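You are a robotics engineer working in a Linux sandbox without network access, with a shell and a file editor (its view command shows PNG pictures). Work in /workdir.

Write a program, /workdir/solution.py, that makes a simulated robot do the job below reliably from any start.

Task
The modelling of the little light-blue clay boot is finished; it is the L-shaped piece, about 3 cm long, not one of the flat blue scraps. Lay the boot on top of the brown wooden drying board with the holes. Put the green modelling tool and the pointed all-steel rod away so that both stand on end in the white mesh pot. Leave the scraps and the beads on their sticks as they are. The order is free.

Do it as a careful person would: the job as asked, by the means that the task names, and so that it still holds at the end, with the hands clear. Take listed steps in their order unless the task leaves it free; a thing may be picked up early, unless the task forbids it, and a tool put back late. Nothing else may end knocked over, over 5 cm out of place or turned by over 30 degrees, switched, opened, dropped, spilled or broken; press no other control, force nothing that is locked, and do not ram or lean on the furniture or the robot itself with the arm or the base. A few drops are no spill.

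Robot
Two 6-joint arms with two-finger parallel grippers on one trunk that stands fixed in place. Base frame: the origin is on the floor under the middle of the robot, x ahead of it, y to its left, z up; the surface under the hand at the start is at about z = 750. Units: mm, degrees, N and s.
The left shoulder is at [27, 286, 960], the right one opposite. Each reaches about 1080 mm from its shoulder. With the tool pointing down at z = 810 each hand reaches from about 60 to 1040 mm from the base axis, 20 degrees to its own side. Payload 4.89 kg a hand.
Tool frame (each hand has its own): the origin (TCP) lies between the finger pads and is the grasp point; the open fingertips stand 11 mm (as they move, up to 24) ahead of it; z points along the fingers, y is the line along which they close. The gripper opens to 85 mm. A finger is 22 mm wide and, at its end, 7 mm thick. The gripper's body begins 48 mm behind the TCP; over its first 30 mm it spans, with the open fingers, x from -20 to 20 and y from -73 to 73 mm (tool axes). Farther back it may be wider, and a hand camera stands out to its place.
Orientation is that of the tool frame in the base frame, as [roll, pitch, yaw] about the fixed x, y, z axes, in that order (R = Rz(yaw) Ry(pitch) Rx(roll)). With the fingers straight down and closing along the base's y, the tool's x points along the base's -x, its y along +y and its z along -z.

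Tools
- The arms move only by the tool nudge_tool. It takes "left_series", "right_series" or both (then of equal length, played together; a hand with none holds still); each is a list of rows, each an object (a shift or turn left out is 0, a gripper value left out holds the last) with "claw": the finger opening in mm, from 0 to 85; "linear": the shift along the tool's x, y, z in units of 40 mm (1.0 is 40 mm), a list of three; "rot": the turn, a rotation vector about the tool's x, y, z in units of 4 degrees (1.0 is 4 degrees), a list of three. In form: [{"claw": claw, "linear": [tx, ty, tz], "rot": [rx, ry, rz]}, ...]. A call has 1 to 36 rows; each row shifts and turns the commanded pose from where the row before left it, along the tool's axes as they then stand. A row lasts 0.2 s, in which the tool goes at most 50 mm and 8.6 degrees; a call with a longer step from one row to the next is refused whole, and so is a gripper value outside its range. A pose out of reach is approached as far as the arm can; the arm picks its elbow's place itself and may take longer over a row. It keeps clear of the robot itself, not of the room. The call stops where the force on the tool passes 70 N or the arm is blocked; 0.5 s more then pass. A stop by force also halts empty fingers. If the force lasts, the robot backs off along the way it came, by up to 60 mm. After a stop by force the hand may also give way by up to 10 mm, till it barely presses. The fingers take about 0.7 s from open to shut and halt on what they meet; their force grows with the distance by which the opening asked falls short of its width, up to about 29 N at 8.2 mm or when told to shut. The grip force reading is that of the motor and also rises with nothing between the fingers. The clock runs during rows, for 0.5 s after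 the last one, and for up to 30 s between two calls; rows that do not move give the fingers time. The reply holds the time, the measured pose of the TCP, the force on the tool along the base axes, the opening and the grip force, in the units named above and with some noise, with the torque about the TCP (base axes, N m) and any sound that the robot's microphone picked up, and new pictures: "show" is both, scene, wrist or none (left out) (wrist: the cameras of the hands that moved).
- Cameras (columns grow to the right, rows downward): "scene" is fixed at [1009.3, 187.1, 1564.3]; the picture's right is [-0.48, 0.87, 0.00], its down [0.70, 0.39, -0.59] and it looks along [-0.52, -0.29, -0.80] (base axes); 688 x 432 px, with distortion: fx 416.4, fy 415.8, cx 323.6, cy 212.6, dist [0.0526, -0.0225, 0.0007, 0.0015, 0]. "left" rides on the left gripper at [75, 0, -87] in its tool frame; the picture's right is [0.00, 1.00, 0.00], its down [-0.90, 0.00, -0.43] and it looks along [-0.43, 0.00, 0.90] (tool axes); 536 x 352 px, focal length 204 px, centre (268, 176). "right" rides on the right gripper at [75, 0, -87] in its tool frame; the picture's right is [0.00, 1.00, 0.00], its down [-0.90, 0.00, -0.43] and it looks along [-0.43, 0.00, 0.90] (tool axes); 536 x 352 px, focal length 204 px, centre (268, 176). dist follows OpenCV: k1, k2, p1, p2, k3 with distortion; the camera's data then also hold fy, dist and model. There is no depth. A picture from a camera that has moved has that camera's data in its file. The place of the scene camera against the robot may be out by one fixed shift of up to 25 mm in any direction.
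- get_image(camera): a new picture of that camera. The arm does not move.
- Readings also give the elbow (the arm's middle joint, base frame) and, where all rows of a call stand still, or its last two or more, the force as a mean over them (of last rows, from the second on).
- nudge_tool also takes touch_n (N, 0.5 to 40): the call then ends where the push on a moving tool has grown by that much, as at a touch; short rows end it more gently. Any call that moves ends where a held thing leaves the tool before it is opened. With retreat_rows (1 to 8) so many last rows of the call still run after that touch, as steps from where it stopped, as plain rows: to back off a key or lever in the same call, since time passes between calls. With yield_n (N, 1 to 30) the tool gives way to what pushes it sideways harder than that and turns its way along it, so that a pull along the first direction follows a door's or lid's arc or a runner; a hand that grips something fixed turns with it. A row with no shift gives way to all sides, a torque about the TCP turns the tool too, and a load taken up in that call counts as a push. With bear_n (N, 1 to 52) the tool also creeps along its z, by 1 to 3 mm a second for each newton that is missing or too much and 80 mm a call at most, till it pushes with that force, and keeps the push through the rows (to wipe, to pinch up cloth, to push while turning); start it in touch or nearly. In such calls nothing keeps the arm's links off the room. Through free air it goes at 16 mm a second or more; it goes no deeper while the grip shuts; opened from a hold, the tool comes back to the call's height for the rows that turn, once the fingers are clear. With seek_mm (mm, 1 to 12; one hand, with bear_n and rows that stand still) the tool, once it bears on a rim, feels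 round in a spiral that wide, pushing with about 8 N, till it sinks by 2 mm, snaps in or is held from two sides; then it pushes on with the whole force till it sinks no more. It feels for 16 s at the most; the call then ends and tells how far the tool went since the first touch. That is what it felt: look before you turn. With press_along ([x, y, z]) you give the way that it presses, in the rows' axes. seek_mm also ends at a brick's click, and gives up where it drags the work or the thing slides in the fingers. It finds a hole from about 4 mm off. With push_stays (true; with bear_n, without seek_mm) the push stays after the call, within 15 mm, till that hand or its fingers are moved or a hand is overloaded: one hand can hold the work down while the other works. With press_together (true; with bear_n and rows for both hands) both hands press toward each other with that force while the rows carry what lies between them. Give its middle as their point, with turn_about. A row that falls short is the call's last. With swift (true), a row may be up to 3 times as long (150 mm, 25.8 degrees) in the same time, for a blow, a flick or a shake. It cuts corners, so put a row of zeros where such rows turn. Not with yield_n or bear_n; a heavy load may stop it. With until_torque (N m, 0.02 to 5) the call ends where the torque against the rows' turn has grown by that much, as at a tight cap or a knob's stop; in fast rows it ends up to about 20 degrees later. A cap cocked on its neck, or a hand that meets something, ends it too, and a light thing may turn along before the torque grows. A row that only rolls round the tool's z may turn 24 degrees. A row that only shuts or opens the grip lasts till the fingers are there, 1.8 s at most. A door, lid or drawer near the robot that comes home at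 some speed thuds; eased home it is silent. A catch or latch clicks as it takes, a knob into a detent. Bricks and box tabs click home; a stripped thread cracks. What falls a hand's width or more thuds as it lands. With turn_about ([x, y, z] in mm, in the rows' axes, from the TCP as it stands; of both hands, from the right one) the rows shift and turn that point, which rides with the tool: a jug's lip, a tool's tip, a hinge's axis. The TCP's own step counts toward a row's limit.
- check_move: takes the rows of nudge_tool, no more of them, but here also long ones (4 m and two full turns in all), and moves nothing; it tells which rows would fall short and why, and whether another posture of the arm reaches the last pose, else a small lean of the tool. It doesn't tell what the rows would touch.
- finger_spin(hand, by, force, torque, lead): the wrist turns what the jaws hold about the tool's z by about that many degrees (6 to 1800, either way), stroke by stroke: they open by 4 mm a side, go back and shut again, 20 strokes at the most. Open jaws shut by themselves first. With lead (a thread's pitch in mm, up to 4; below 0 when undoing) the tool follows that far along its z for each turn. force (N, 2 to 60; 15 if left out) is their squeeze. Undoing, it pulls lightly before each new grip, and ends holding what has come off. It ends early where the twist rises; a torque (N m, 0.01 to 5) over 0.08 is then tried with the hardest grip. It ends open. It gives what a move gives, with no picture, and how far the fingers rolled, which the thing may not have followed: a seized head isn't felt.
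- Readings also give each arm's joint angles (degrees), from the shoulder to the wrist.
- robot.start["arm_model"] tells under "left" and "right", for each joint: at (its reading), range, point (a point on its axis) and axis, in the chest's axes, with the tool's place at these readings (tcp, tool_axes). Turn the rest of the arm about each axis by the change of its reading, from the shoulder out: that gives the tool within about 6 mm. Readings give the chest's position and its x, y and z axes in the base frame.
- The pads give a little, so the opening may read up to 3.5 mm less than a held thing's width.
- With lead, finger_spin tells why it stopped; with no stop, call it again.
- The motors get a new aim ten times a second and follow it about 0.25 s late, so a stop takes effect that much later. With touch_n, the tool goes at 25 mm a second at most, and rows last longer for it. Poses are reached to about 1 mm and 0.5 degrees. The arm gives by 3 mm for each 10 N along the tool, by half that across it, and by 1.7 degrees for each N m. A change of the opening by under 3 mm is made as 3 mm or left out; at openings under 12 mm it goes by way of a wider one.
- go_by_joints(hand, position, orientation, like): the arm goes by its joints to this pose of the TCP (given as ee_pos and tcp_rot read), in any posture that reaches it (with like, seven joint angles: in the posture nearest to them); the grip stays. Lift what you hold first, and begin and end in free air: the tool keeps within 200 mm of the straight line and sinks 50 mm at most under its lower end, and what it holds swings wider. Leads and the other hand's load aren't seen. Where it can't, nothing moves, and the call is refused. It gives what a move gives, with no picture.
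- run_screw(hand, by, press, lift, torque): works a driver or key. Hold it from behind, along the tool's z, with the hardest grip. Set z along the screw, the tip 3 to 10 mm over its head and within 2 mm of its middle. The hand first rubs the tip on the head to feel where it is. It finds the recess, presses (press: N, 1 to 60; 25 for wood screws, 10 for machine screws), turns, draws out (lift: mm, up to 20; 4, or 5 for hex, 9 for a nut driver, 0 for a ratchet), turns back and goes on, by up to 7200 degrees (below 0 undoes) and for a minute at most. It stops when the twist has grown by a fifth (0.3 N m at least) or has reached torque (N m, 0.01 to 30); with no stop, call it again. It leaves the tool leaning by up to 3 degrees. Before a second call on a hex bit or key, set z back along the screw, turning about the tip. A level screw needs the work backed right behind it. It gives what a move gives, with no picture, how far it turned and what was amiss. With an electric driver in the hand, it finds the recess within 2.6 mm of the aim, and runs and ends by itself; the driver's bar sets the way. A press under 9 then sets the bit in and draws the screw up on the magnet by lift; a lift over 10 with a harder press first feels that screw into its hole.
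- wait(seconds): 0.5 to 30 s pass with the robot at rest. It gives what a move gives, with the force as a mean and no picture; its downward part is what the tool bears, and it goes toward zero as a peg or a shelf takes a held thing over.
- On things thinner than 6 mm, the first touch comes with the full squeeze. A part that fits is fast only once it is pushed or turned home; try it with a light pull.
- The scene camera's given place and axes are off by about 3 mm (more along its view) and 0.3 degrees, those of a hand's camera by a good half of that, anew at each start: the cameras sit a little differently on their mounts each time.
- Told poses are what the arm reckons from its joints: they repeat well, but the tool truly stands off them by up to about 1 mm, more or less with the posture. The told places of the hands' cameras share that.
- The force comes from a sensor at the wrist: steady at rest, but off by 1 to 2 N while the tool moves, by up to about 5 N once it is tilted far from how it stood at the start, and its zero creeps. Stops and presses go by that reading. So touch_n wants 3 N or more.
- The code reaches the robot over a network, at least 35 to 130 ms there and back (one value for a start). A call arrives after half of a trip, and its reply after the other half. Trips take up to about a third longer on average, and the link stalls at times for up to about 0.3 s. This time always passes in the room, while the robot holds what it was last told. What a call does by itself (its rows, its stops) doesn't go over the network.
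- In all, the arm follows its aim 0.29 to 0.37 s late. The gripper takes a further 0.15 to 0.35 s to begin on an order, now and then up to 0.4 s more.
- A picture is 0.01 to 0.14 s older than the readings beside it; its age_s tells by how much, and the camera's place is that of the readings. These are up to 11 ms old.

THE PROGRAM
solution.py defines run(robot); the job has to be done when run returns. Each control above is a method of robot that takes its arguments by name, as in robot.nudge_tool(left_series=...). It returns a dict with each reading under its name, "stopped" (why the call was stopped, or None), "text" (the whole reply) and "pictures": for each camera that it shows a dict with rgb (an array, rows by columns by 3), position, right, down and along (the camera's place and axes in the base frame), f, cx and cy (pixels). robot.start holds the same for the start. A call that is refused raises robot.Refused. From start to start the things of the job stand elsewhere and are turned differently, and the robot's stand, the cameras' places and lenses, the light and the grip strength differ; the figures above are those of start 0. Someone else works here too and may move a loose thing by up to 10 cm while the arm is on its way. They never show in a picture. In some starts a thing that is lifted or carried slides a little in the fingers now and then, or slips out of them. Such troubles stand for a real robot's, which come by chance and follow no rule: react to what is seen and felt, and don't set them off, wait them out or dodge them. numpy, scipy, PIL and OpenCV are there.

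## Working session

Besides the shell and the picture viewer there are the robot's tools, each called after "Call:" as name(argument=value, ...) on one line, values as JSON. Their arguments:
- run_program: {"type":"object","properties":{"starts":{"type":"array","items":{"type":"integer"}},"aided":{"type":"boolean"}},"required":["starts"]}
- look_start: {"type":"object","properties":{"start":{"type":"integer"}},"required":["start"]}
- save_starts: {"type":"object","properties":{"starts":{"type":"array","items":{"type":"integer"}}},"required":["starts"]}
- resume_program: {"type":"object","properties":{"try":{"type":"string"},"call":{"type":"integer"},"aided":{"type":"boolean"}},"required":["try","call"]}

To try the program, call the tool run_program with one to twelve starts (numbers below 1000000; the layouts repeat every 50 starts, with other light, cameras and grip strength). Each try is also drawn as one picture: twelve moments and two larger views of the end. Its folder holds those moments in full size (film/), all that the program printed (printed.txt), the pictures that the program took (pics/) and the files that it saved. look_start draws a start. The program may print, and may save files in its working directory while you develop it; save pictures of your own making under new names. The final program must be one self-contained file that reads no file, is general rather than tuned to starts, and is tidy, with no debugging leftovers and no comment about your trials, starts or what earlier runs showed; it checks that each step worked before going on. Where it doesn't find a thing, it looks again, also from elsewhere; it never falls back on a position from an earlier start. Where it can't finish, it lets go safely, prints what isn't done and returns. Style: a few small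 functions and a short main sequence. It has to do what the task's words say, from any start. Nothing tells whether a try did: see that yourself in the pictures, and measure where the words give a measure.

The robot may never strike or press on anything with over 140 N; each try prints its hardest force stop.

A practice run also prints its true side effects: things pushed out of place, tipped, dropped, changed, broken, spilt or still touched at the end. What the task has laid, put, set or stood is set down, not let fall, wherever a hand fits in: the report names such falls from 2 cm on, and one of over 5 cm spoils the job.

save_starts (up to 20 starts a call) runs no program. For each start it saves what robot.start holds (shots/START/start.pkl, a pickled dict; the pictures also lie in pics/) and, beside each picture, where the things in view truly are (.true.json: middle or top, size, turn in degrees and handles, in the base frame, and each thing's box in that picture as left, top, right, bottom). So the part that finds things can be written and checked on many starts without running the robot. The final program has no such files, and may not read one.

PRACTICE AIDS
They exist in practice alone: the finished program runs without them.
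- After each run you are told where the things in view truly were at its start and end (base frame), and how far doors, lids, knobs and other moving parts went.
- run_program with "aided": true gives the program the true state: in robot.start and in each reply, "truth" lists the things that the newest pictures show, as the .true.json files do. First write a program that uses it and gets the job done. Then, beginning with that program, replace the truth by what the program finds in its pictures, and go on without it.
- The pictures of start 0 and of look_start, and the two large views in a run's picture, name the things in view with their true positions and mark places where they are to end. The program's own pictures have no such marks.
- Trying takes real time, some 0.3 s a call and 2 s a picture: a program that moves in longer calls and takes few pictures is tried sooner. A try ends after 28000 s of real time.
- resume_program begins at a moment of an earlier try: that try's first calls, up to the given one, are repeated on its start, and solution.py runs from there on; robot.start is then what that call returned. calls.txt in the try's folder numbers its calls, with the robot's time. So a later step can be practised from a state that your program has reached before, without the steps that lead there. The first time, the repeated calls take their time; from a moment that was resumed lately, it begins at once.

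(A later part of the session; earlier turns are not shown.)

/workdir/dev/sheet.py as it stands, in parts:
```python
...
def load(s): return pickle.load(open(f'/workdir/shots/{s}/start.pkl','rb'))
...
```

View /workdir/dev/w.png

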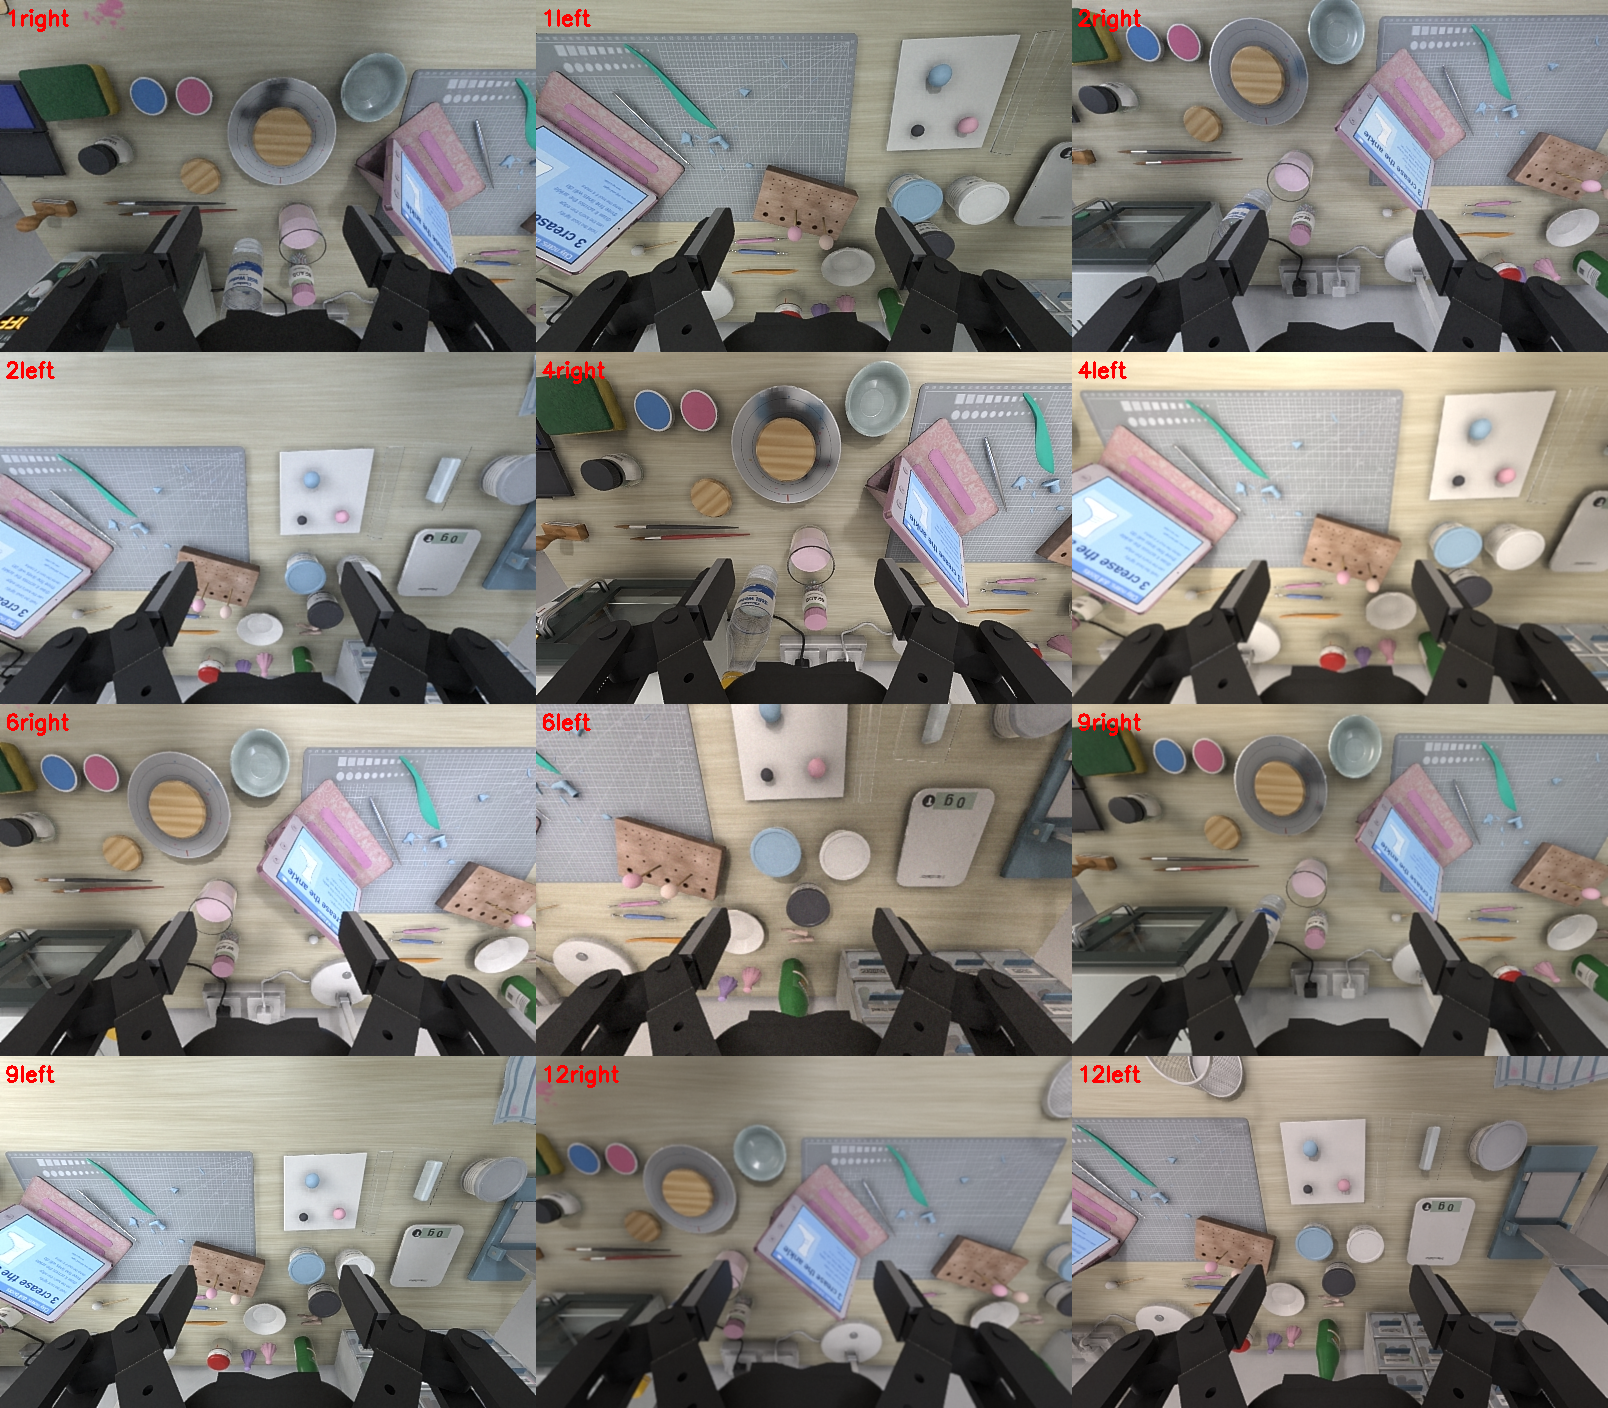

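View /workdir/dev/z.png

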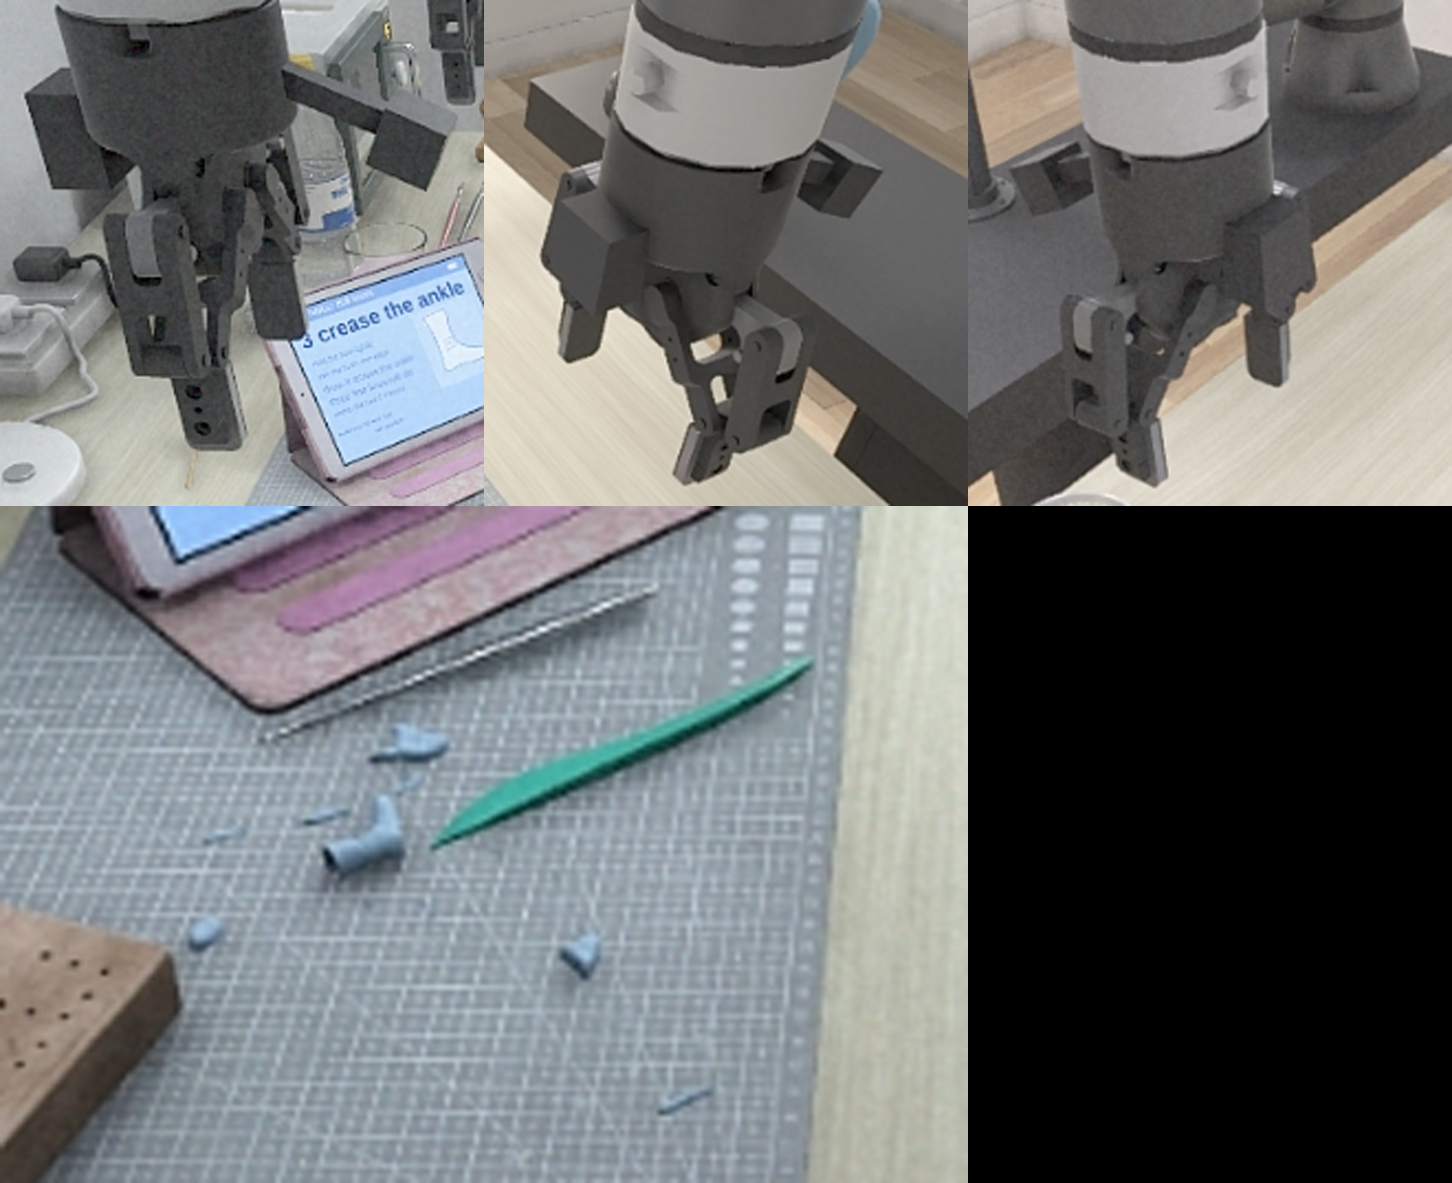

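```bash
cd /workdir; cat > dev/kin.py <<'E'
import numpy as np, sys
from scipy.spatial.transform import Rotation as Rot
sys.path.insert(0,'/workdir/dev')
from sheet import load,truth
class Kin:
    def __init__(s,start,hand):
        m=start['arm_model'][hand]; C=np.array(start['chest axes']).T; c=np.array(start['chest position'])
        idx=[0,1,3,4,5,6]
        s.q0=np.array(m['at'])[idx]; s.rng=np.array(m['range'])[idx]
        s.pt=np.array(m['point'])[idx]@C.T+c; s.ax=np.array(m['axis'])[idx]@C.T
        s.ax/=np.linalg.norm(s.ax,axis=1)[:,None]
        s.tcp=C@np.array(m['tcp'])+c; s.R=C@np.array(m['tool_axes']).T
    def fk(s,q):
        R=np.eye(3); t=np.zeros(3); P=[];A=[]
        for i in range(6):
            P.append(R@s.pt[i]+t); A.append(R@s.ax[i])
            r=Rot.from_rotvec(s.ax[i]*np.radians(q[i]-s.q0[i])).as_matrix()
            t=t+R@(s.pt[i]-r@s.pt[i]); R=R@r
        return R@s.tcp+t,R@s.R,np.array(P),np.array(A)
    def ik(s,p,R,q):
        q=np.array(q,float)
        for _ in range(30):
            t,M,P,A=s.fk(q)
            e=np.r_[(p-t)/300,Rot.from_matrix(R@M.T).as_rotvec()]
            if np.abs(e).max()<1e-4: return q,True
            J=np.vstack([np.cross(A,t-P).T/300,A.T])
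            q+=np.degrees(np.clip(np.linalg.solve(J.T@J+1e-4*np.eye(6),J.T@e),-.3,.3))
        return q,False
def pose(az,tilt):
    """az: direction of the camera side; tilt: fingers lean toward the camera side"""
    a,t=np.radians([az,tilt]); c=np.array([np.cos(a),np.sin(a),0]); Z=np.array([0,0,1.])
    z=np.sin(t)*c-np.cos(t)*Z; x=np.cos(t)*c+np.sin(t)*Z
    return np.c_[x,np.cross(z,x),z]
if __name__=='__main__':
    np.set_printoptions(precision=0,suppress=True,linewidth=200)
    st=load(0)
    for hand in('right','left'):
        k=Kin(st,hand)
        for name,p,az,t in [('rod',[660,-145,778],216,0),('green',[600,-100,778],216,0),('boot',[703,-28,778],240,0),('board',[775,60,803],180,0)]:
            q,ok=k.ik(np.array(p),pose(az,t),k.q0); print(hand,name,ok,q,k.fk(q)[2][2:].tolist().__repr__()[:0],*k.fk(q)[2][2:])
    for hand in('right','left'):
      k=Kin(st,hand)
      for pot in [(318,-569),(450,-480),(290,-306),(473,-247),(288,-81),(254,37),(495,143),(403,287)]:
        print(hand,pot)
        for az in (60,90,120,150,210,240,270,300):
            q=k.q0; good=True; mn=180
            p0=k.tcp; p1=np.array([*pot,880.])
            for u in np.linspace(0,1,25):
                q,ok=k.ik(p0+(p1-p0)*u,pose(180+(az-180)*u,70*u),q); good&=ok and (q>k.rng[:,0]).all() and (q<k.rng[:,1]).all(); mn=min(mn,abs(q[4]),180-abs(q[4]))
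            print('   ',az,good,int(mn),q,*k.fk(q)[2][2:])
E
python3 dev/kin.py
```

```text
right rod True [ 13.  39.  96. 134.  90. -23.]  [ 316. -354. 1293.] [ 591. -291. 1020.] [ 562. -167. 1020.] [ 660. -145.  920.]
right green True [ 18.  35. 102. 137.  90. -18.]  [ 291. -336. 1307.] [ 545. -252. 1020.] [ 505. -131. 1020.] [ 600. -100.  920.]
right boot True [ 21.  48.  76. 124.  90. -39.]  [ 354. -299. 1242.] [ 655. -182. 1020.] [ 610.  -64. 1020.] [703. -28. 920.]
right board True [ 25.  62.  45. 107.  90.  25.]  [ 398. -255. 1159.] [ 738.  -97. 1045.] [ 684.   18. 1045.] [775.  60. 945.]
left rod True [ 34.  58.  58. 115.  90.  70.]  [ 354.  214. 1188.] [ 648.   16. 1020.] [ 577.  -89. 1020.] [ 660. -145.  920.]
left green True [ 34.  48.  77. 125.  90.  70.]  [ 319.  239. 1244.] [ 587.   61. 1020.] [ 517.  -45. 1020.] [ 600. -100.  920.]
left boot True [ 25.  52.  69. 121.  90.  85.]  [ 361.  272. 1221.] [ 666.  129. 1020.] [ 612.   14. 1020.] [703. -28. 920.]
left board True [ 17.  53.  64. 116.  90.  17.]  [ 381.  314. 1218.] [ 717.  211. 1045.] [ 679.   89. 1045.] [775.  60. 945.]
right (318, -569)
    60 True 60 [-88.  12. 133.  78.  60.  12.] [  69. -506. 1376.] [  76. -731. 1055.] [ 203. -727. 1055.] [ 251. -685.  929.]
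    90 True 73 [-73.  21. 120.  71.  74.   6.] [ 111. -561. 1358.] [ 186. -800. 1056.] [ 307. -762. 1056.] [ 318. -703.  929.]
    120 True 85 [-58.  26. 111.  67.  88.   1.] [ 164. -575. 1342.] [ 306. -804. 1057.] [ 414. -737. 1057.] [ 385. -685.  929.]
    150 True 76 [-45.  28. 108.  66. 104.  -5.] [ 206. -555. 1336.] [ 401. -748. 1056.] [ 490. -658. 1056.] [ 434. -636.  929.]
    210 True 42 [-21.  20. 122.  83. 137. -23.] [ 198. -467. 1359.] [ 421. -555. 1049.] [ 468. -437. 1049.] [ 434. -502.  929.]
    240 True 25 [-14.  13. 140. 116. 154. -49.] [ 154. -435. 1374.] [ 325. -477. 1024.] [ 355. -353. 1024.] [ 385. -453.  929.]
    270 True 23 [ -13.   41.  158.  231.  156. -124.] [ 334. -476. 1280.] [ 207. -446.  910.] [ 235. -322.  910.] [ 318. -435.  929.]
    300 False 35 [ -43.   94.  167.  330.  106. -174.] [ 373. -706.  930.] [  91. -440.  869.] [ 178. -348.  869.] [ 251. -453.  929.]
right (450, -480)
    60 True 38 [-64.  12. 136.  91.  39.  27.] [ 104. -494. 1376.] [ 198. -684. 1047.] [ 312. -628. 1046.] [ 383. -596.  929.]
    90 True 55 [-52.  23. 116.  74.  55.  15.] [ 168. -549. 1351.] [ 324. -752. 1054.] [ 425. -674. 1054.] [ 450. -614.  929.]
    120 True 71 [-41.  32. 101.  64.  72.   7.] [ 235. -561. 1321.] [ 454. -750. 1056.] [ 537. -653. 1056.] [ 517. -596.  929.]
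    150 True 88 [-29.  37.  91.  58.  89.   0.] [ 287. -538. 1300.] [ 555. -688. 1057.] [ 617. -577. 1057.] [ 566. -547.  929.]
    210 True 54 [ -8.  34.  97.  66. 125. -15.] [ 296. -446. 1312.] [ 588. -486. 1054.] [ 605. -360. 1054.] [ 566. -413.  929.]
    240 True 35 [  0.  27. 113.  85. 144. -30.] [ 250. -412. 1340.] [ 506. -410. 1044.] [ 505. -283. 1044.] [ 517. -364.  929.]
    270 True 20 [  5.  23. 136. 146. 159. -76.] [ 224. -399. 1352.] [ 364. -387.  985.] [ 353. -261.  985.] [ 450. -346.  929.]
    300 True 29 [   1.   44.  147.  245.  145. -149.] [ 354. -410. 1267.] [ 278. -411.  882.] [ 277. -284.  882.] [ 383. -364.  929.]
right (290, -306)
    60 False 49 [-105.  -55.  167.   43.   76.    5.] [ 156.  -85. 1204.] [  63. -436. 1056.] [ 185. -469. 1056.] [ 223. -422.  929.]
    90 True 57 [-58.  -5. 152.  80.  60.  12.] [  48. -388. 1384.] [ 162. -568. 1055.] [ 269. -500. 1055.] [ 290. -440.  929.]
    120 True 67 [-36.   9. 136.  77.  67.   9.] [ 120. -455. 1379.] [ 299. -584. 1056.] [ 374. -481. 1056.] [ 357. -422.  929.]
    150 True 78 [-18.  18. 124.  72.  79.   4.] [ 185. -454. 1365.] [ 414. -529. 1057.] [ 454. -409. 1057.] [ 406. -373.  929.]
    210 True 73 [ 12.  24. 115.  69. 107.  -6.] [ 224. -378. 1350.] [ 478. -324. 1056.] [ 452. -200. 1056.] [ 406. -239.  929.]
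    240 True 57 [ 25.  21. 119.  74. 122. -13.] [ 196. -348. 1356.] [ 421. -241. 1054.] [ 367. -126. 1054.] [ 357. -190.  929.]
    270 True 41 [ 37.  15. 130.  86. 139. -24.] [ 146. -346. 1370.] [ 325. -211. 1048.] [ 249. -110. 1048.] [ 290. -172.  929.]
    300 True 25 [ 46.   9. 147. 119. 155. -51.] [  99. -369. 1380.] [ 211. -255. 1022.] [ 120. -166. 1022.] [ 223. -190.  929.]
right (473, -247)
    60 True 20 [-31.  20. 157. 174.  20.  87.] [ 188. -489. 1359.] [ 208. -501.  968.] [ 274. -392.  968.] [ 406. -363.  929.]
    90 True 32 [-26.  16. 131.  96.  33.  35.] [ 168. -466. 1369.] [ 360. -560. 1040.] [ 416. -446. 1040.] [ 473. -381.  929.]
    120 True 50 [-17.  28. 109.  73.  50.  17.] [ 249. -472. 1337.] [ 507. -552. 1052.] [ 544. -431. 1052.] [ 540. -363.  929.]
    150 True 68 [-7. 37. 92. 60. 69.  8.] [ 314. -444. 1300.] [ 618. -482. 1056.] [ 634. -356. 1056.] [ 589. -314.  929.]
    210 True 74 [ 14.  44.  79.  53. 105.  -6.] [ 344. -343. 1267.] [ 666. -265. 1056.] [ 636. -142. 1056.] [ 589. -180.  929.]
    240 True 55 [ 23.  40.  86.  61. 124. -14.] [ 308. -307. 1286.] [ 598. -183. 1054.] [ 549.  -66. 1054.] [ 540. -131.  929.]
    270 True 36 [ 31.  32. 103.  81. 144. -30.] [ 249. -300. 1321.] [ 488. -158. 1044.] [ 423.  -49. 1044.] [ 473. -113.  929.]
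    300 True 20 [ 35.  27. 128. 142. 159. -77.] [ 214. -305. 1339.] [ 351. -210.  984.] [ 279. -106.  984.] [ 406. -131.  929.]
right (288, -81)
    60 False 29 [  4.  75. 166. 297.  39. 153.] [ 468. -386. 1072.] [ 128. -408.  879.] [ 120. -282.  879.] [ 221. -197.  929.]
    90 True 20 [ -6.  10. 163. 158.  21.  73.] [ 133. -420. 1379.] [ 179. -425.  990.] [ 192. -299.  990.] [ 288. -215.  929.]
    120 True 34 [  1.  11. 138.  96.  34.  32.] [ 141. -411. 1377.] [ 344. -406. 1043.] [ 341. -279. 1043.] [ 355. -197.  929.]
    150 True 51 [ 12.  23. 117.  76.  51.  17.] [ 220. -379. 1352.] [ 468. -328. 1053.] [ 442. -204. 1053.] [ 404. -148.  929.]
    210 True 85 [34. 38. 90. 58. 86.  1.] [ 272. -267. 1295.] [ 528.  -91. 1057.] [ 457.   13. 1057.] [404. -14. 929.]
    240 True 76 [ 45.  39.  87.  57. 104.  -5.] [ 245. -223. 1288.] [ 467.    2. 1056.] [ 377.   91. 1056.] [355.  35. 929.]
    270 True 57 [ 55.  36.  93.  63. 122. -13.] [ 197. -209. 1303.] [ 369.   41. 1054.] [ 265.  113. 1054.] [288.  53. 929.]
    300 True 38 [ 64.  29. 107.  80. 141. -27.] [ 145. -231. 1331.] [ 264.   11. 1046.] [ 150.   67. 1046.] [221.  35. 929.]
right (254, 37)
    60 True 38 [ 43.  48. 149. 266.  74. 174.] [ 285. -198. 1244.] [ 201. -277.  869.] [ 114. -184.  869.] [187. -79. 929.]
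    90 True 27 [ 23.  43. 150. 240.  30. 142.] [ 323. -299. 1271.] [ 242. -334.  889.] [ 192. -217.  889.] [254. -97. 929.]
    120 True 21 [ 21.  18. 138. 133.  22.  65.] [ 183. -366. 1364.] [ 327. -311. 1003.] [ 282. -192. 1003.] [321. -79. 929.]
    150 True 38 [ 26.  26. 112.  82.  39.  27.] [ 226. -330. 1341.] [ 458. -215. 1046.] [ 402. -101. 1046.] [370. -30. 929.]
    210 True 76 [44. 46. 74. 51. 76.  5.] [ 273. -201. 1255.] [ 515.   35. 1056.] [ 426.  126. 1056.] [370. 104. 929.]
    240 True 84 [54. 50. 67. 47. 96. -2.] [ 245. -152. 1233.] [ 450.  132. 1057.] [ 348.  206. 1057.] [321. 153. 929.]
    270 True 65 [ 63.  48.  70.  51. 115. -10.] [ 196. -134. 1243.] [ 350.  174. 1055.] [ 237.  231. 1055.] [254. 171. 929.]
    300 True 45 [ 71.  41.  85.  65. 135. -21.] [ 143. -153. 1281.] [ 245.  147. 1050.] [ 125.  188. 1050.] [187. 153. 929.]
right (495, 143)
    60 True 40 [ 33.  48. 115. 231.  65. 170.] [ 321. -243. 1245.] [ 418. -181.  870.] [349. -74. 870.] [428.  27. 929.]
    90 True 28 [ 24.  47. 110. 204.  30. 142.] [ 343. -289. 1249.] [ 484. -228.  889.] [ 433. -111.  889.] [495.   9. 929.]
    120 True 21 [ 22.  41.  95. 115.  21.  68.] [ 317. -309. 1280.] [ 570. -207.  999.] [522. -89. 999.] [562.  27. 929.]
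    150 True 39 [25. 55. 58. 56. 39. 26.] [ 373. -263. 1202.] [ 698. -109. 1047.] [ 643.    6. 1047.] [611.  76. 929.]
    210 False 81 [39. 66. 13. 33. 82.  3.] [ 359. -173. 1133.] [ 660.   67. 1206.] [ 581.  167. 1206.] [ 570.  176. 1065.]
    240 False 76 [ 46.  89. -13.  10. 103.  -5.] [ 351. -110.  966.] [ 615.  163. 1061.] [ 524.  252. 1061.] [508. 202. 930.]
    270 False 55 [ 53.  73.   9.  31. 125. -15.] [ 301.  -93. 1087.] [ 536.  215. 1143.] [ 435.  292. 1142.] [ 480.  257. 1013.]
    300 True 33 [ 58.  63.  44.  55. 146. -33.] [ 255.  -97. 1156.] [ 456.  220. 1042.] [ 348.  288. 1042.] [428. 259. 929.]
right (403, 287)
    60 False 44 [ 52.  52. 102. 224.  82. 177.] [ 261. -151. 1221.] [368. -15. 869.] [268.  63. 869.] [336. 171. 929.]
    90 True 35 [ 41.  53.  99. 212.  45. 159.] [ 309. -192. 1219.] [450. -68. 875.] [367.  28. 875.] [403. 153. 929.]
    120 True 21 [ 37.  50.  90. 158.  21. 109.] [ 316. -219. 1233.] [517. -69. 932.] [441.  33. 932.] [470. 171. 929.]
    150 True 29 [38. 58. 55. 67. 29. 40.] [ 339. -193. 1186.] [ 623.   30. 1035.] [ 545.  130. 1034.] [519. 220. 929.]
    210 False 72 [49. 79. -3. 22. 72.  7.] [ 330. -101. 1038.] [ 581.  186. 1130.] [ 485.  269. 1130.] [450. 275. 994.]
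    240 False 86 [ 54.  93. -16.   8.  94.  -3.] [301. -71. 935.] [ 523.  240. 1023.] [ 420.  314. 1023.] [392. 263. 894.]
    270 False 63 [ 62.  79.  -4.  24. 116. -10.] [ 249.  -47. 1039.] [ 426.  288. 1139.] [ 314.  347. 1139.] [ 350.  320. 1005.]
    300 False 41 [ 67.  92. -15.  17. 139. -26.] [216. -25. 942.] [ 362.  328. 1029.] [ 245.  377. 1029.] [312. 340. 910.]
left (318, -569)
    60 False 48 [ 77.  75.  -4.  37. 131. -18.] [ 147.   18. 1067.] [ 232. -343. 1193.] [ 108. -372. 1193.] [ 181. -396. 1075.]
    90 False 72 [ 72.  71.   4.  40. 107.  -6.] [ 178.   35. 1095.] [ 295. -326. 1194.] [ 175. -365. 1194.] [ 211. -382. 1058.]
    120 False 78 [ 63.  95. -16.  16.  80.   2.] [247.  40. 922.] [ 423. -302.  997.] [ 310. -360.  997.] [ 276. -331.  863.]
    150 False 60 [61. 68. 13. 46. 60. 13.] [ 247.   73. 1118.] [ 436. -265. 1181.] [ 326. -327. 1181.] [ 298. -381. 1053.]
    210 False 20 [55. 75.  9. 68. 21. 75.] [ 291.   81. 1070.] [ 517. -238. 1109.] [ 413. -311. 1109.] [ 386. -435. 1047.]
    240 True 30 [ 56.  86.  20. 156.  32. 145.] [291.  65. 993.] [ 501. -248.  886.] [ 396. -319.  886.] [ 385. -453.  929.]
    270 True 43 [ 62.  76.  43. 187.  64. 170.] [ 250.   53. 1062.] [ 412. -248.  870.] [ 300. -308.  870.] [ 318. -436.  929.]
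    300 False 52 [ 70.  77.  41. 188.  99. 183.] [ 195.   28. 1055.] [ 312. -296.  869.] [ 193. -339.  869.] [ 251. -453.  929.]
left (450, -480)
    60 False 42 [ 69.  75.  -4.  38. 138. -22.] [ 199.   33. 1068.] [ 331. -315. 1192.] [ 212. -360. 1192.] [ 298. -376. 1080.]
    90 False 65 [ 65.  71.   4.  41. 114.  -9.] [ 227.   54. 1097.] [ 390. -289. 1195.] [ 275. -344. 1195.] [ 325. -353. 1063.]
    120 False 84 [59. 69. 10. 44. 91. -0.] [ 259.   78. 1115.] [ 457. -251. 1194.] [ 349. -317. 1194.] [ 363. -338. 1055.]
    150 False 64 [ 52.  88. -16.  24.  65.  11.] [319.  83. 976.] [ 551. -209. 1096.] [ 451. -288. 1096.] [ 417. -314.  961.]
    210 False 24 [45. 77.  6. 51. 25. 53.] [ 346.  120. 1054.] [ 619. -157. 1098.] [ 529. -247. 1098.] [ 508. -355. 1010.]
    240 True 25 [ 45.  77.  37. 149.  25. 129.] [ 345.  120. 1058.] [ 598. -137.  904.] [ 507. -226.  904.] [ 517. -364.  929.]
    270 True 39 [ 50.  71.  54. 190.  53. 164.] [ 313.  108. 1098.] [ 520. -138.  872.] [ 422. -220.  872.] [ 450. -347.  929.]
    300 False 49 [ 58.  70.  58. 198.  88. 179.] [ 263.   77. 1108.] [ 426. -187.  869.] [ 318. -254.  869.] [ 383. -364.  929.]
left (290, -306)
    60 False 47 [ 75.  74.   7.  32. 132. -19.] [ 162.   25. 1081.] [ 265. -347. 1145.] [ 143. -381. 1145.] [ 210. -374. 1021.]
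    90 False 69 [ 69.  79.  -3.  24. 110.  -8.] [ 206.   29. 1041.] [ 344. -325. 1138.] [ 226. -371. 1138.] [ 253. -347. 1001.]
    120 False 85 [62. 73.  9. 30. 88.  1.] [ 247.   58. 1081.] [ 431. -284. 1136.] [ 319. -344. 1136.] [ 308. -329.  996.]
    150 False 66 [55. 81. -3. 22. 67.  9.] [ 296.   73. 1027.] [ 516. -241. 1109.] [ 413. -314. 1109.] [ 369. -320.  975.]
    210 True 24 [45. 50. 73. 87. 25. 51.] [ 285.  187. 1235.] [ 519.  -45. 1021.] [ 429. -135. 1021.] [ 406. -239.  929.]
    240 True 24 [ 45.  50.  98. 182.  25. 128.] [ 285.  187. 1236.] [435.  39. 905.] [345. -51. 905.] [ 357. -190.  929.]
    270 True 38 [ 51.  51. 105. 221.  54. 165.] [ 261.  160. 1229.] [362.  34. 872.] [263. -46. 872.] [ 290. -173.  929.]
    300 False 48 [ 63.  51. 105. 226.  93. 181.] [ 203.  121. 1227.] [274. -21. 869.] [161. -78. 869.] [ 223. -190.  929.]
left (473, -247)
    60 False 37 [ 62.  76.   0.  36. 142. -28.] [ 244.   52. 1066.] [ 420. -285. 1163.] [ 307. -344. 1163.] [ 395. -341. 1052.]
    90 False 59 [ 57.  73.   6.  34. 120. -12.] [ 273.   73. 1083.] [ 481. -251. 1156.] [ 374. -319. 1156.] [ 421. -299. 1025.]
    120 False 81 [51. 76.  1. 30. 98. -3.] [ 313.   95. 1066.] [ 551. -202. 1158.] [ 452. -282. 1158.] [ 462. -270. 1017.]
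    150 False 76 [44. 79. -4. 26. 77.  5.] [ 354.  124. 1043.] [ 625. -139. 1146.] [ 536. -230. 1146.] [ 515. -242. 1006.]
    210 True 33 [33. 62. 45. 56. 33. 34.] [ 372.  210. 1158.] [ 686.    7. 1041.] [ 618.  -99. 1041.] [ 589. -180.  929.]
    240 True 20 [ 31.  49.  87. 138.  20.  92.] [ 331.  250. 1240.] [566. 110. 959.] [501.   1. 959.] [ 540. -131.  929.]
    270 True 33 [ 34.  53.  97. 207.  39. 153.] [ 336.  226. 1218.] [499. 116. 879.] [428.  11. 879.] [ 473. -114.  929.]
    300 True 44 [ 44.  52. 102. 223.  75. 174.] [ 298.  184. 1222.] [421.  66. 869.] [334. -26. 869.] [ 406. -131.  929.]
left (288, -81)
    60 True 43 [ 70.  47.  74.  61. 136. -22.] [ 160.  128. 1252.] [ 276. -188. 1050.] [ 157. -232. 1050.] [ 221. -197.  929.]
    90 True 64 [ 63.  55.  56.  44. 116. -10.] [ 215.  107. 1202.] [ 383. -216. 1055.] [ 271. -275. 1055.] [ 288. -214.  929.]
    120 True 84 [54. 58. 51. 39. 96. -2.] [ 266.  124. 1185.] [ 484. -175. 1057.] [ 382. -250. 1057.] [ 355. -197.  929.]
    150 True 75 [45. 53. 60. 44. 76.  5.] [ 296.  174. 1214.] [ 550.  -80. 1056.] [ 460. -170. 1056.] [ 404. -148.  929.]
    210 True 36 [ 29.  32. 103.  80.  36.  30.] [ 253.  306. 1321.] [ 496.  172. 1044.] [ 435.   61. 1044.] [404. -14. 929.]
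    240 True 20 [ 25.  25. 131. 141.  21.  75.] [ 221.  339. 1345.] [367. 272. 988.] [314. 156. 988.] [355.  35. 929.]
    270 True 29 [ 28.  42. 140. 235.  34. 147.] [ 308.  280. 1275.] [294. 287. 884.] [234. 175. 884.] [288.  52. 929.]
    300 True 41 [ 45.  45. 141. 255.  76. 175.] [ 269.  201. 1259.] [239. 231. 869.] [149. 141. 869.] [221.  35. 929.]
left (254, 37)
    60 True 42 [ 69.  33. 100.  73. 137. -23.] [ 137.  201. 1316.] [ 241.  -67. 1049.] [ 122. -113. 1049.] [187. -79. 929.]
    90 True 62 [ 60.  40.  87.  59. 118. -11.] [ 189.  181. 1287.] [ 345.  -94. 1055.] [ 235. -157. 1055.] [254. -96. 929.]
    120 True 80 [50. 42. 82. 54. 99. -3.] [ 236.  197. 1277.] [ 443.  -52. 1057.] [ 346. -133. 1057.] [321. -79. 929.]
    150 True 81 [40. 39. 87. 57. 81.  3.] [ 262.  244. 1290.] [ 505.   43. 1057.] [ 424.  -55. 1057.] [370. -30. 929.]
    210 True 45 [ 18.  22. 119.  79.  46.  21.] [ 209.  364. 1354.] [ 445.  286. 1051.] [ 405.  166. 1051.] [370. 104. 929.]
    240 True 28 [  9.  10. 141. 108.  28.  42.] [ 135.  401. 1378.] [ 317.  371. 1032.] [ 297.  246. 1032.] [321. 153. 929.]
    270 False 20 [  6.  37. 164. 218.  21. 107.] [ 313.  386. 1300.] [172. 401. 934.] [159. 275. 934.] [254. 170. 929.]
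    300 False 35 [ 25.  62. 160. 288.  58. 167.] [ 395.  254. 1163.] [158. 366. 871.] [104. 251. 871.] [187. 153. 929.]
left (495, 143)
    60 True 23 [ 42.  32. 109. 111. 157. -57.] [ 223.  263. 1320.] [ 403.   98. 1013.] [ 318.    4. 1013.] [428.  27. 929.]
    90 True 41 [ 38.  42.  84.  66. 138. -24.] [ 280.  242. 1277.] [ 532.   47. 1049.] [ 454.  -53. 1049.] [495.  10. 929.]
    120 True 62 [ 30.  50.  67.  50. 118. -11.] [ 338.  251. 1234.] [ 639.   75. 1055.] [ 575.  -34. 1055.] [562.  27. 929.]
    150 True 81 [21. 53. 61. 44. 98. -3.] [ 373.  290. 1217.] [ 706.  160. 1057.] [ 660.   42. 1057.] [611.  76. 929.]
    210 True 59 [ 3. 41. 84. 59. 60. 12.] [ 338.  400. 1281.] [ 658.  385. 1055.] [ 652.  259. 1055.] [611. 210. 929.]
    240 True 40 [ -6.  30. 106.  78.  40.  25.] [ 272.  434. 1329.] [ 543.  461. 1048.] [ 556.  335. 1048.] [562. 259. 929.]
    270 True 22 [-11.  20. 132. 124.  23.  60.] [ 207.  442. 1358.] [ 384.  478. 1010.] [ 409.  353. 1010.] [495. 276. 929.]
    300 True 27 [-10.  41. 146. 230.  28. 137.] [ 333.  461. 1283.] [288. 453. 894.] [310. 328. 894.] [428. 259. 929.]
left (403, 287)
    60 True 20 [ 36.  21. 140. 145. 159. -74.] [ 177.  327. 1358.] [285. 249. 989.] [211. 146. 989.] [336. 171. 929.]
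    90 True 36 [ 31.  24. 117.  86. 144. -30.] [ 206.  325. 1348.] [ 418.  198. 1044.] [ 353.   89. 1044.] [403. 154. 929.]
    120 True 54 [ 22.  31. 102.  68. 125. -15.] [ 262.  331. 1323.] [ 526.  223. 1054.] [ 478.  106. 1054.] [470. 171. 929.]
    150 True 72 [ 12.  35.  95.  61. 107.  -7.] [ 297.  365. 1309.] [ 590.  305. 1056.] [ 565.  180. 1056.] [519. 220. 929.]
    210 True 73 [-12.  29. 105.  65.  73.   6.] [ 265.  458. 1331.] [ 538.  517. 1056.] [ 565.  393. 1056.] [519. 354. 929.]
    240 True 57 [-25.  21. 120.  75.  57.  14.] [ 201.  478. 1357.] [ 426.  582. 1054.] [ 480.  467. 1054.] [470. 403. 929.]
    270 True 41 [-38.   9. 138.  89.  42.  24.] [ 118.  456. 1380.] [ 285.  584. 1049.] [ 362.  483. 1049.] [403. 420. 929.]
    300 True 27 [-50.  -7. 160. 111.  28.  43.] [  33.  377. 1382.] [ 145.  510. 1031.] [ 242.  428. 1031.] [336. 403. 929.]
```

```bash
cd /workdir; cat > dev/lib0.py <<'E'
import numpy as np, pickle
from scipy.spatial.transform import Rotation as Rot
UP=np.array([0,0,1.])
def pose(az,tilt=0):
    a,t=np.radians([az,tilt]); c=np.array([np.cos(a),np.sin(a),0])
    z=np.sin(t)*c-np.cos(t)*UP; x=np.cos(t)*c+np.sin(t)*UP
    return np.c_[x,np.cross(z,x),z]
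LOG=[]
class Hand:
    def __init__(s,robot,side):
        s.r=robot; s.side=side; s.take(robot.start)
    def take(s,rep):
        s.rep=rep; s.p=np.array(rep[s.side+'_ee_pos']); s.R=Rot.from_euler('xyz',rep[s.side+'_tcp_rot'],degrees=True).as_matrix()
        s.w=rep[s.side+'_grip_width']
    def go(s,p,R=None,claw=None,step=35,turn=6,tag='',**kw):
        p=np.array(p,float); R=s.R if R is None else R
        rv=Rot.from_matrix(s.R.T@R).as_rotvec()
        n=int(np.ceil(max(np.linalg.norm(p-s.p)/step,np.degrees(np.linalg.norm(rv))/turn,1)))
        rows=[]
        for i in range(n):
            Ri=s.R@Rot.from_rotvec(rv*i/n).as_matrix()
            rows.append(dict(linear=(Ri.T@(p-s.p)/n/40).tolist(),rot=(np.degrees(rv)/n/4).tolist()))
        if claw is not None: rows[0]['claw']=claw
        rep=s.r.nudge_tool(**{s.side+'_series':rows},**kw); s.take(rep); s.say(tag,p)
        return rep
    def say(s,tag,p=None):
        r=s.rep;h=s.side
        print(tag,h,'t',r['t'],'p',s.p,'err',None if p is None else (s.p-p).round(1),'F',r[h+'_ft_force'],'M',r[h+'_moment'],'w',s.w,'g',r[h+'_gripper_force'],r['stopped'])
    def grip(s,w,tag='grip',n=1):
        s.take(s.r.nudge_tool(**{s.side+'_series':[dict(claw=w)]*n})); s.say(tag)
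    def look(s,tag,cam=None):
        rep=s.r.get_image(camera=cam or s.side)
        LOG.append((tag,rep)); pickle.dump(LOG,open('log.pkl','wb'))
        return rep
E
cat dev/lib0.py > solution.py; cat >> solution.py <<'E'
def run(robot):
    T={t['name']:t for t in robot.start['truth']}
    L,R=Hand(robot,'left'),Hand(robot,'right')
    pot=np.array(T['pot']['top'])
    for name,off,lat in (('steel detail rod',42,12),('green modelling tool',38,-12)):
        t=T[name]; az=t['yaw']+180; c=pose(az)[:,0]
        g=np.array(t['centre'])+off*c
        R.go([g[0],g[1],920],pose(az),claw=60,tag='over'); R.look(name+' high')
        R.go([g[0],g[1],830],claw=28,tag='low'); R.look(name+' low')
        R.go([g[0],g[1],785],tag='lower');
        R.go([g[0],g[1],770],touch_n=3,step=2,tag='touch'); print(R.rep['text'])
        R.go(R.p+[0,0,1.0],step=2,tag='back'); R.look(name+' at')
        R.grip(0); R.look(name+' shut')
        R.go([g[0],g[1],900],tag='lift'); R.look(name+' lifted')
        M=pose(170,70); c=pose(170)[:,0]; s=M[:,1]
        tip=np.array([-(74+off),0,20.])
        goal=pot-18*c+lat*s; goal[2]=875
        R.go(goal-M@tip,M,tag='overpot'); R.look(name+' overpot'); R.look('s','scene')
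        goal[2]=775; R.go(goal-M@tip,M,step=15,tag='in',touch_n=5)
        goal[2]=745; R.go(goal-M@tip,M,step=3,tag='down',touch_n=3); R.look(name+' in'); R.look('s','scene')
        R.grip(45); R.look(name+' released')
        R.go(R.p-40*M[:,2]+[0,0,60],tag='away'); R.look(name+' away')
        R.go([pot[0]+60,pot[1],980],pose(180),tag='up'); R.look(name+' up')
    R.go([480,-450,1000],pose(180),tag='park')
    b=np.array(T['creased clay boot']['centre'])
    L.go([b[0]-20,b[1],920],pose(180),tag='over'); L.look('boot high')
    L.go([b[0]-10,b[1],830],pose(180),tag='over'); L.look('boot low')
    L.go([b[0]+10,b[1],800],pose(180),tag='over'); L.look('boot lower')
E
```

```text
(no output)
```

Call:
run_program(starts=[0], aided=true)

```text
start 0: the program ran to its end; ended at 70 s after 57 calls; force stops 0; side effects: none; picture: runs/003_start0/film.png
truly, at the start (base frame, mm): creased clay boot middle [703.0, -28.0, 758.0]; wooden drying board middle [818.0, 106.0, 765.0], turned -108.0 degrees; green modelling tool middle [633.0, -78.0, 756.0], turned 37.0 degrees; pot top [455.0, -243.0, 754.0], turned 25.0 degrees; steel detail rod middle [694.0, -120.0, 756.0], turned 36.0 degrees; tablet next key middle [707.0, -318.0, 852.0], slid to -0.0 (shut 0.0, open 1.0); tablet back key middle [695.0, -306.0, 827.0], slid to -0.0 (shut 0.0, open 1.0); tablet power key middle [677.0, -287.0, 787.0], slid to -0.0 (shut 0.0, open 1.0); bead bowl middle [590.0, -340.0, 767.0], turned -90.0 degrees; brush pot middle [455.0, -243.0, 799.0], turned 25.0 degrees; blue clay ball middle [615.0, 285.0, 769.0]; white tablet middle [758.0, -244.0, 818.0], turned -136.0 degrees; tablet holder middle [761.0, -247.0, 817.0], turned to 0.1 degrees (shut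 0.0, open -45.0); pointed clay offcut middle [635.0, 21.0, 755.0]; black clay ball middle [688.0, 275.0, 765.0]; lamp head middle [802.0, -140.0, 1115.0], turned to 15.0 degrees (shut 0.0, open 30.0)
truly, at the end (base frame, mm): creased clay boot middle [703.0, -28.0, 758.0]; wooden drying board middle [818.0, 106.0, 765.0], turned -108.0 degrees; green modelling tool middle [443.0, -245.0, 813.0], turned -23.0 degrees; pot top [455.0, -243.0, 754.0], turned 25.0 degrees; steel detail rod middle [449.0, -231.0, 816.0], turned -9.0 degrees; clay trimming middle [724.0, -42.0, 754.0], turned -90.0 degrees; grey craft mat middle [715.0, -49.0, 751.0], turned -90.0 degrees; clay trimming middle [701.0, -59.0, 753.0], turned -90.0 degrees; clay trimming middle [752.0, -32.0, 754.0], turned -90.0 degrees; clay trimming middle [686.0, 2.0, 753.0], turned -90.0 degrees; big clay offcut middle [702.0, -77.0, 755.0]; oval clay offcut middle [748.0, 14.0, 755.0]; clay trimming middle [772.0, 28.0, 753.0], turned -90.0 degrees; pointed clay offcut middle [635.0, 21.0, 755.0]; pink bead stick middle [821.0, 92.0, 796.0], turned -108.0 degrees; clay trimming middle [599.0, 80.0, 754.0], turned -90.0 degrees
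truly, parts that move: tablet next key slides from 0 (shut) to 1 (open) mm: -0 at the start, -0 to -0 on the way, -0 at the end; tablet back key slides from 0 (shut) to 1 (open) mm: -0 at the start, -0 to -0 on the way, -0 at the end; tablet power key slides from 0 (shut) to 1 (open) mm: -0 at the start, -0 to -0 on the way, -0 at the end; tablet holder turns from 0 (shut) to -45 (open) degrees: 0.1 at the start, 0.1 to 0.1 on the way, 0.1 at the end; lamp head turns from 0 (shut) to 30 (open) degrees: 15 at the start, 15 to 15 on the way, 15 at the end; tablet case stand turns from 0 (shut) to -40 (open) degrees: 0 at the start, 0 to 0 on the way, 0 at the end; turntable plate turns from 0 (shut) to 360 (open) degrees: -0 at the start, -0 to -0 on the way, -0 at the end
06, -0.13, -0.01]
left_grip_width: 85.3
left_gripper_force: 0.1
left_joint angles: [13.8, 14.5, 0.0, 95.2, 109.7, 90.0, 13.8]
left_elbow: [162.1, 387.9, 1370.9]
right_ee_pos: [602.4, -100.3, 777.0]
right_tcp_rot: [179.9, 0.2, -143.0]
right_ft_force: [0.4, 0.1, 1.0]
right_moment: [-0.03, 0.04, 0.0]
right_grip_width: 28.0
right_gripper_force: 0.1
right_joint angles: [18.2, 35.6, 0.0, 101.5, 137.2, 89.9, -18.8]
right_elbow: [293.0, -335.9, 1306.1]
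right joints allow a turn about the tool's z of: [190.0, -150.0]
chest position: [-0.1, 0.1, 960.2]
chest axes: [[1.0, 0.0, 0.0], [0.0, 1.0, 0.0], [0.0, 0.0, 1.0]]
stopped in row 6 (right hand): the force on the tool changed by as much as was asked; the commanded pose now lies on the row's line, as far along as the tool got
back right t 38.7 p [ 602.3 -100.4  777.9] err [-0.1 -0.1 -0.1] F [-0.1, -0.3, 0.0] M [0.03, -0.03, 0.0] w 28.0 g 0.0 None
grip right t 40.5 p [ 602.4 -100.3  778. ] err None F [0.0, 0.0, 0.2] M [-0.01, 0.0, 0.0] w 8.0 g 29.2 None
lift right t 42.2 p [ 602.3 -101.   899.5] err [-0.4 -0.1 -0.5] F [-0.3, -0.6, -0.3] M [0.06, -0.03, 0.0] w 8.0 g 28.5 None
overpot right t 46.0 p [ 452.5 -254.4  988.5] err [1.1 0.2 1.4] F [2.5, 0.3, 3.1] M [-0.16, -0.28, 0.06] w 8.0 g 29.1 None
in right t 51.1 p [ 451.1 -254.7  886.1] err [-0.3 -0.1 -1. ] F [1.8, -0.6, 3.7] M [-0.14, -0.41, -0.05] w 8.0 g 28.7 None
down right t 53.5 p [ 450.8 -254.5  868.7] err [-0.6  0.1 11.6] F [2.3, -0.3, 4.0] M [-0.14, -0.43, -0.01] w 8.0 g 29.1 stopped in row 8 (right hand): the force on the tool changed by as much as was asked; the commanded pose now lies on the row's line, as far along as the tool got
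grip right t 55.4 p [ 450.7 -254.5  869. ] err None F [2.0, -0.5, 4.3] M [-0.12, -0.46, -0.05] w 45.2 g 0.1 None
away right t 57.0 p [ 487.8 -260.7  942.8] err [0.1 0.3 0.1] F [1.6, -0.7, 3.6] M [-0.12, -0.39, -0.12] w 45.2 g 0.0 None
up right t 60.3 p [ 515.5 -244.   979.9] err [ 0.5 -1.  -0.1] F [0.0, -0.9, -0.3] M [0.1, -0.01, -0.01] w 45.2 g 0.1 None
park right t 62.7 p [ 479.6 -449.6  999.3] err [-0.4  0.4 -0.7] F [0.4, -0.3, -0.1] M [0.03, 0.05, 0.02] w 45.2 g 0.0 None
over left t 65.8 p [682.7 -28.2 919.8] err [-0.3 -0.2 -0.2] F [-0.9, 0.4, -0.4] M [-0.05, -0.11, -0.01] w 85.3 g 0.0 None
over left t 68.3 p [693.  -27.7 830.7] err [0.  0.3 0.7] F [-1.2, 0.5, -0.1] M [-0.06, -0.17, -0.01] w 85.3 g 0.1 None
over left t 69.7 p [713.1 -28.  799.6] err [ 0.1  0.  -0.4] F [-1.1, -0.4, -0.3] M [0.06, -0.14, 0.01] w 85.3 g 0.0 None
```

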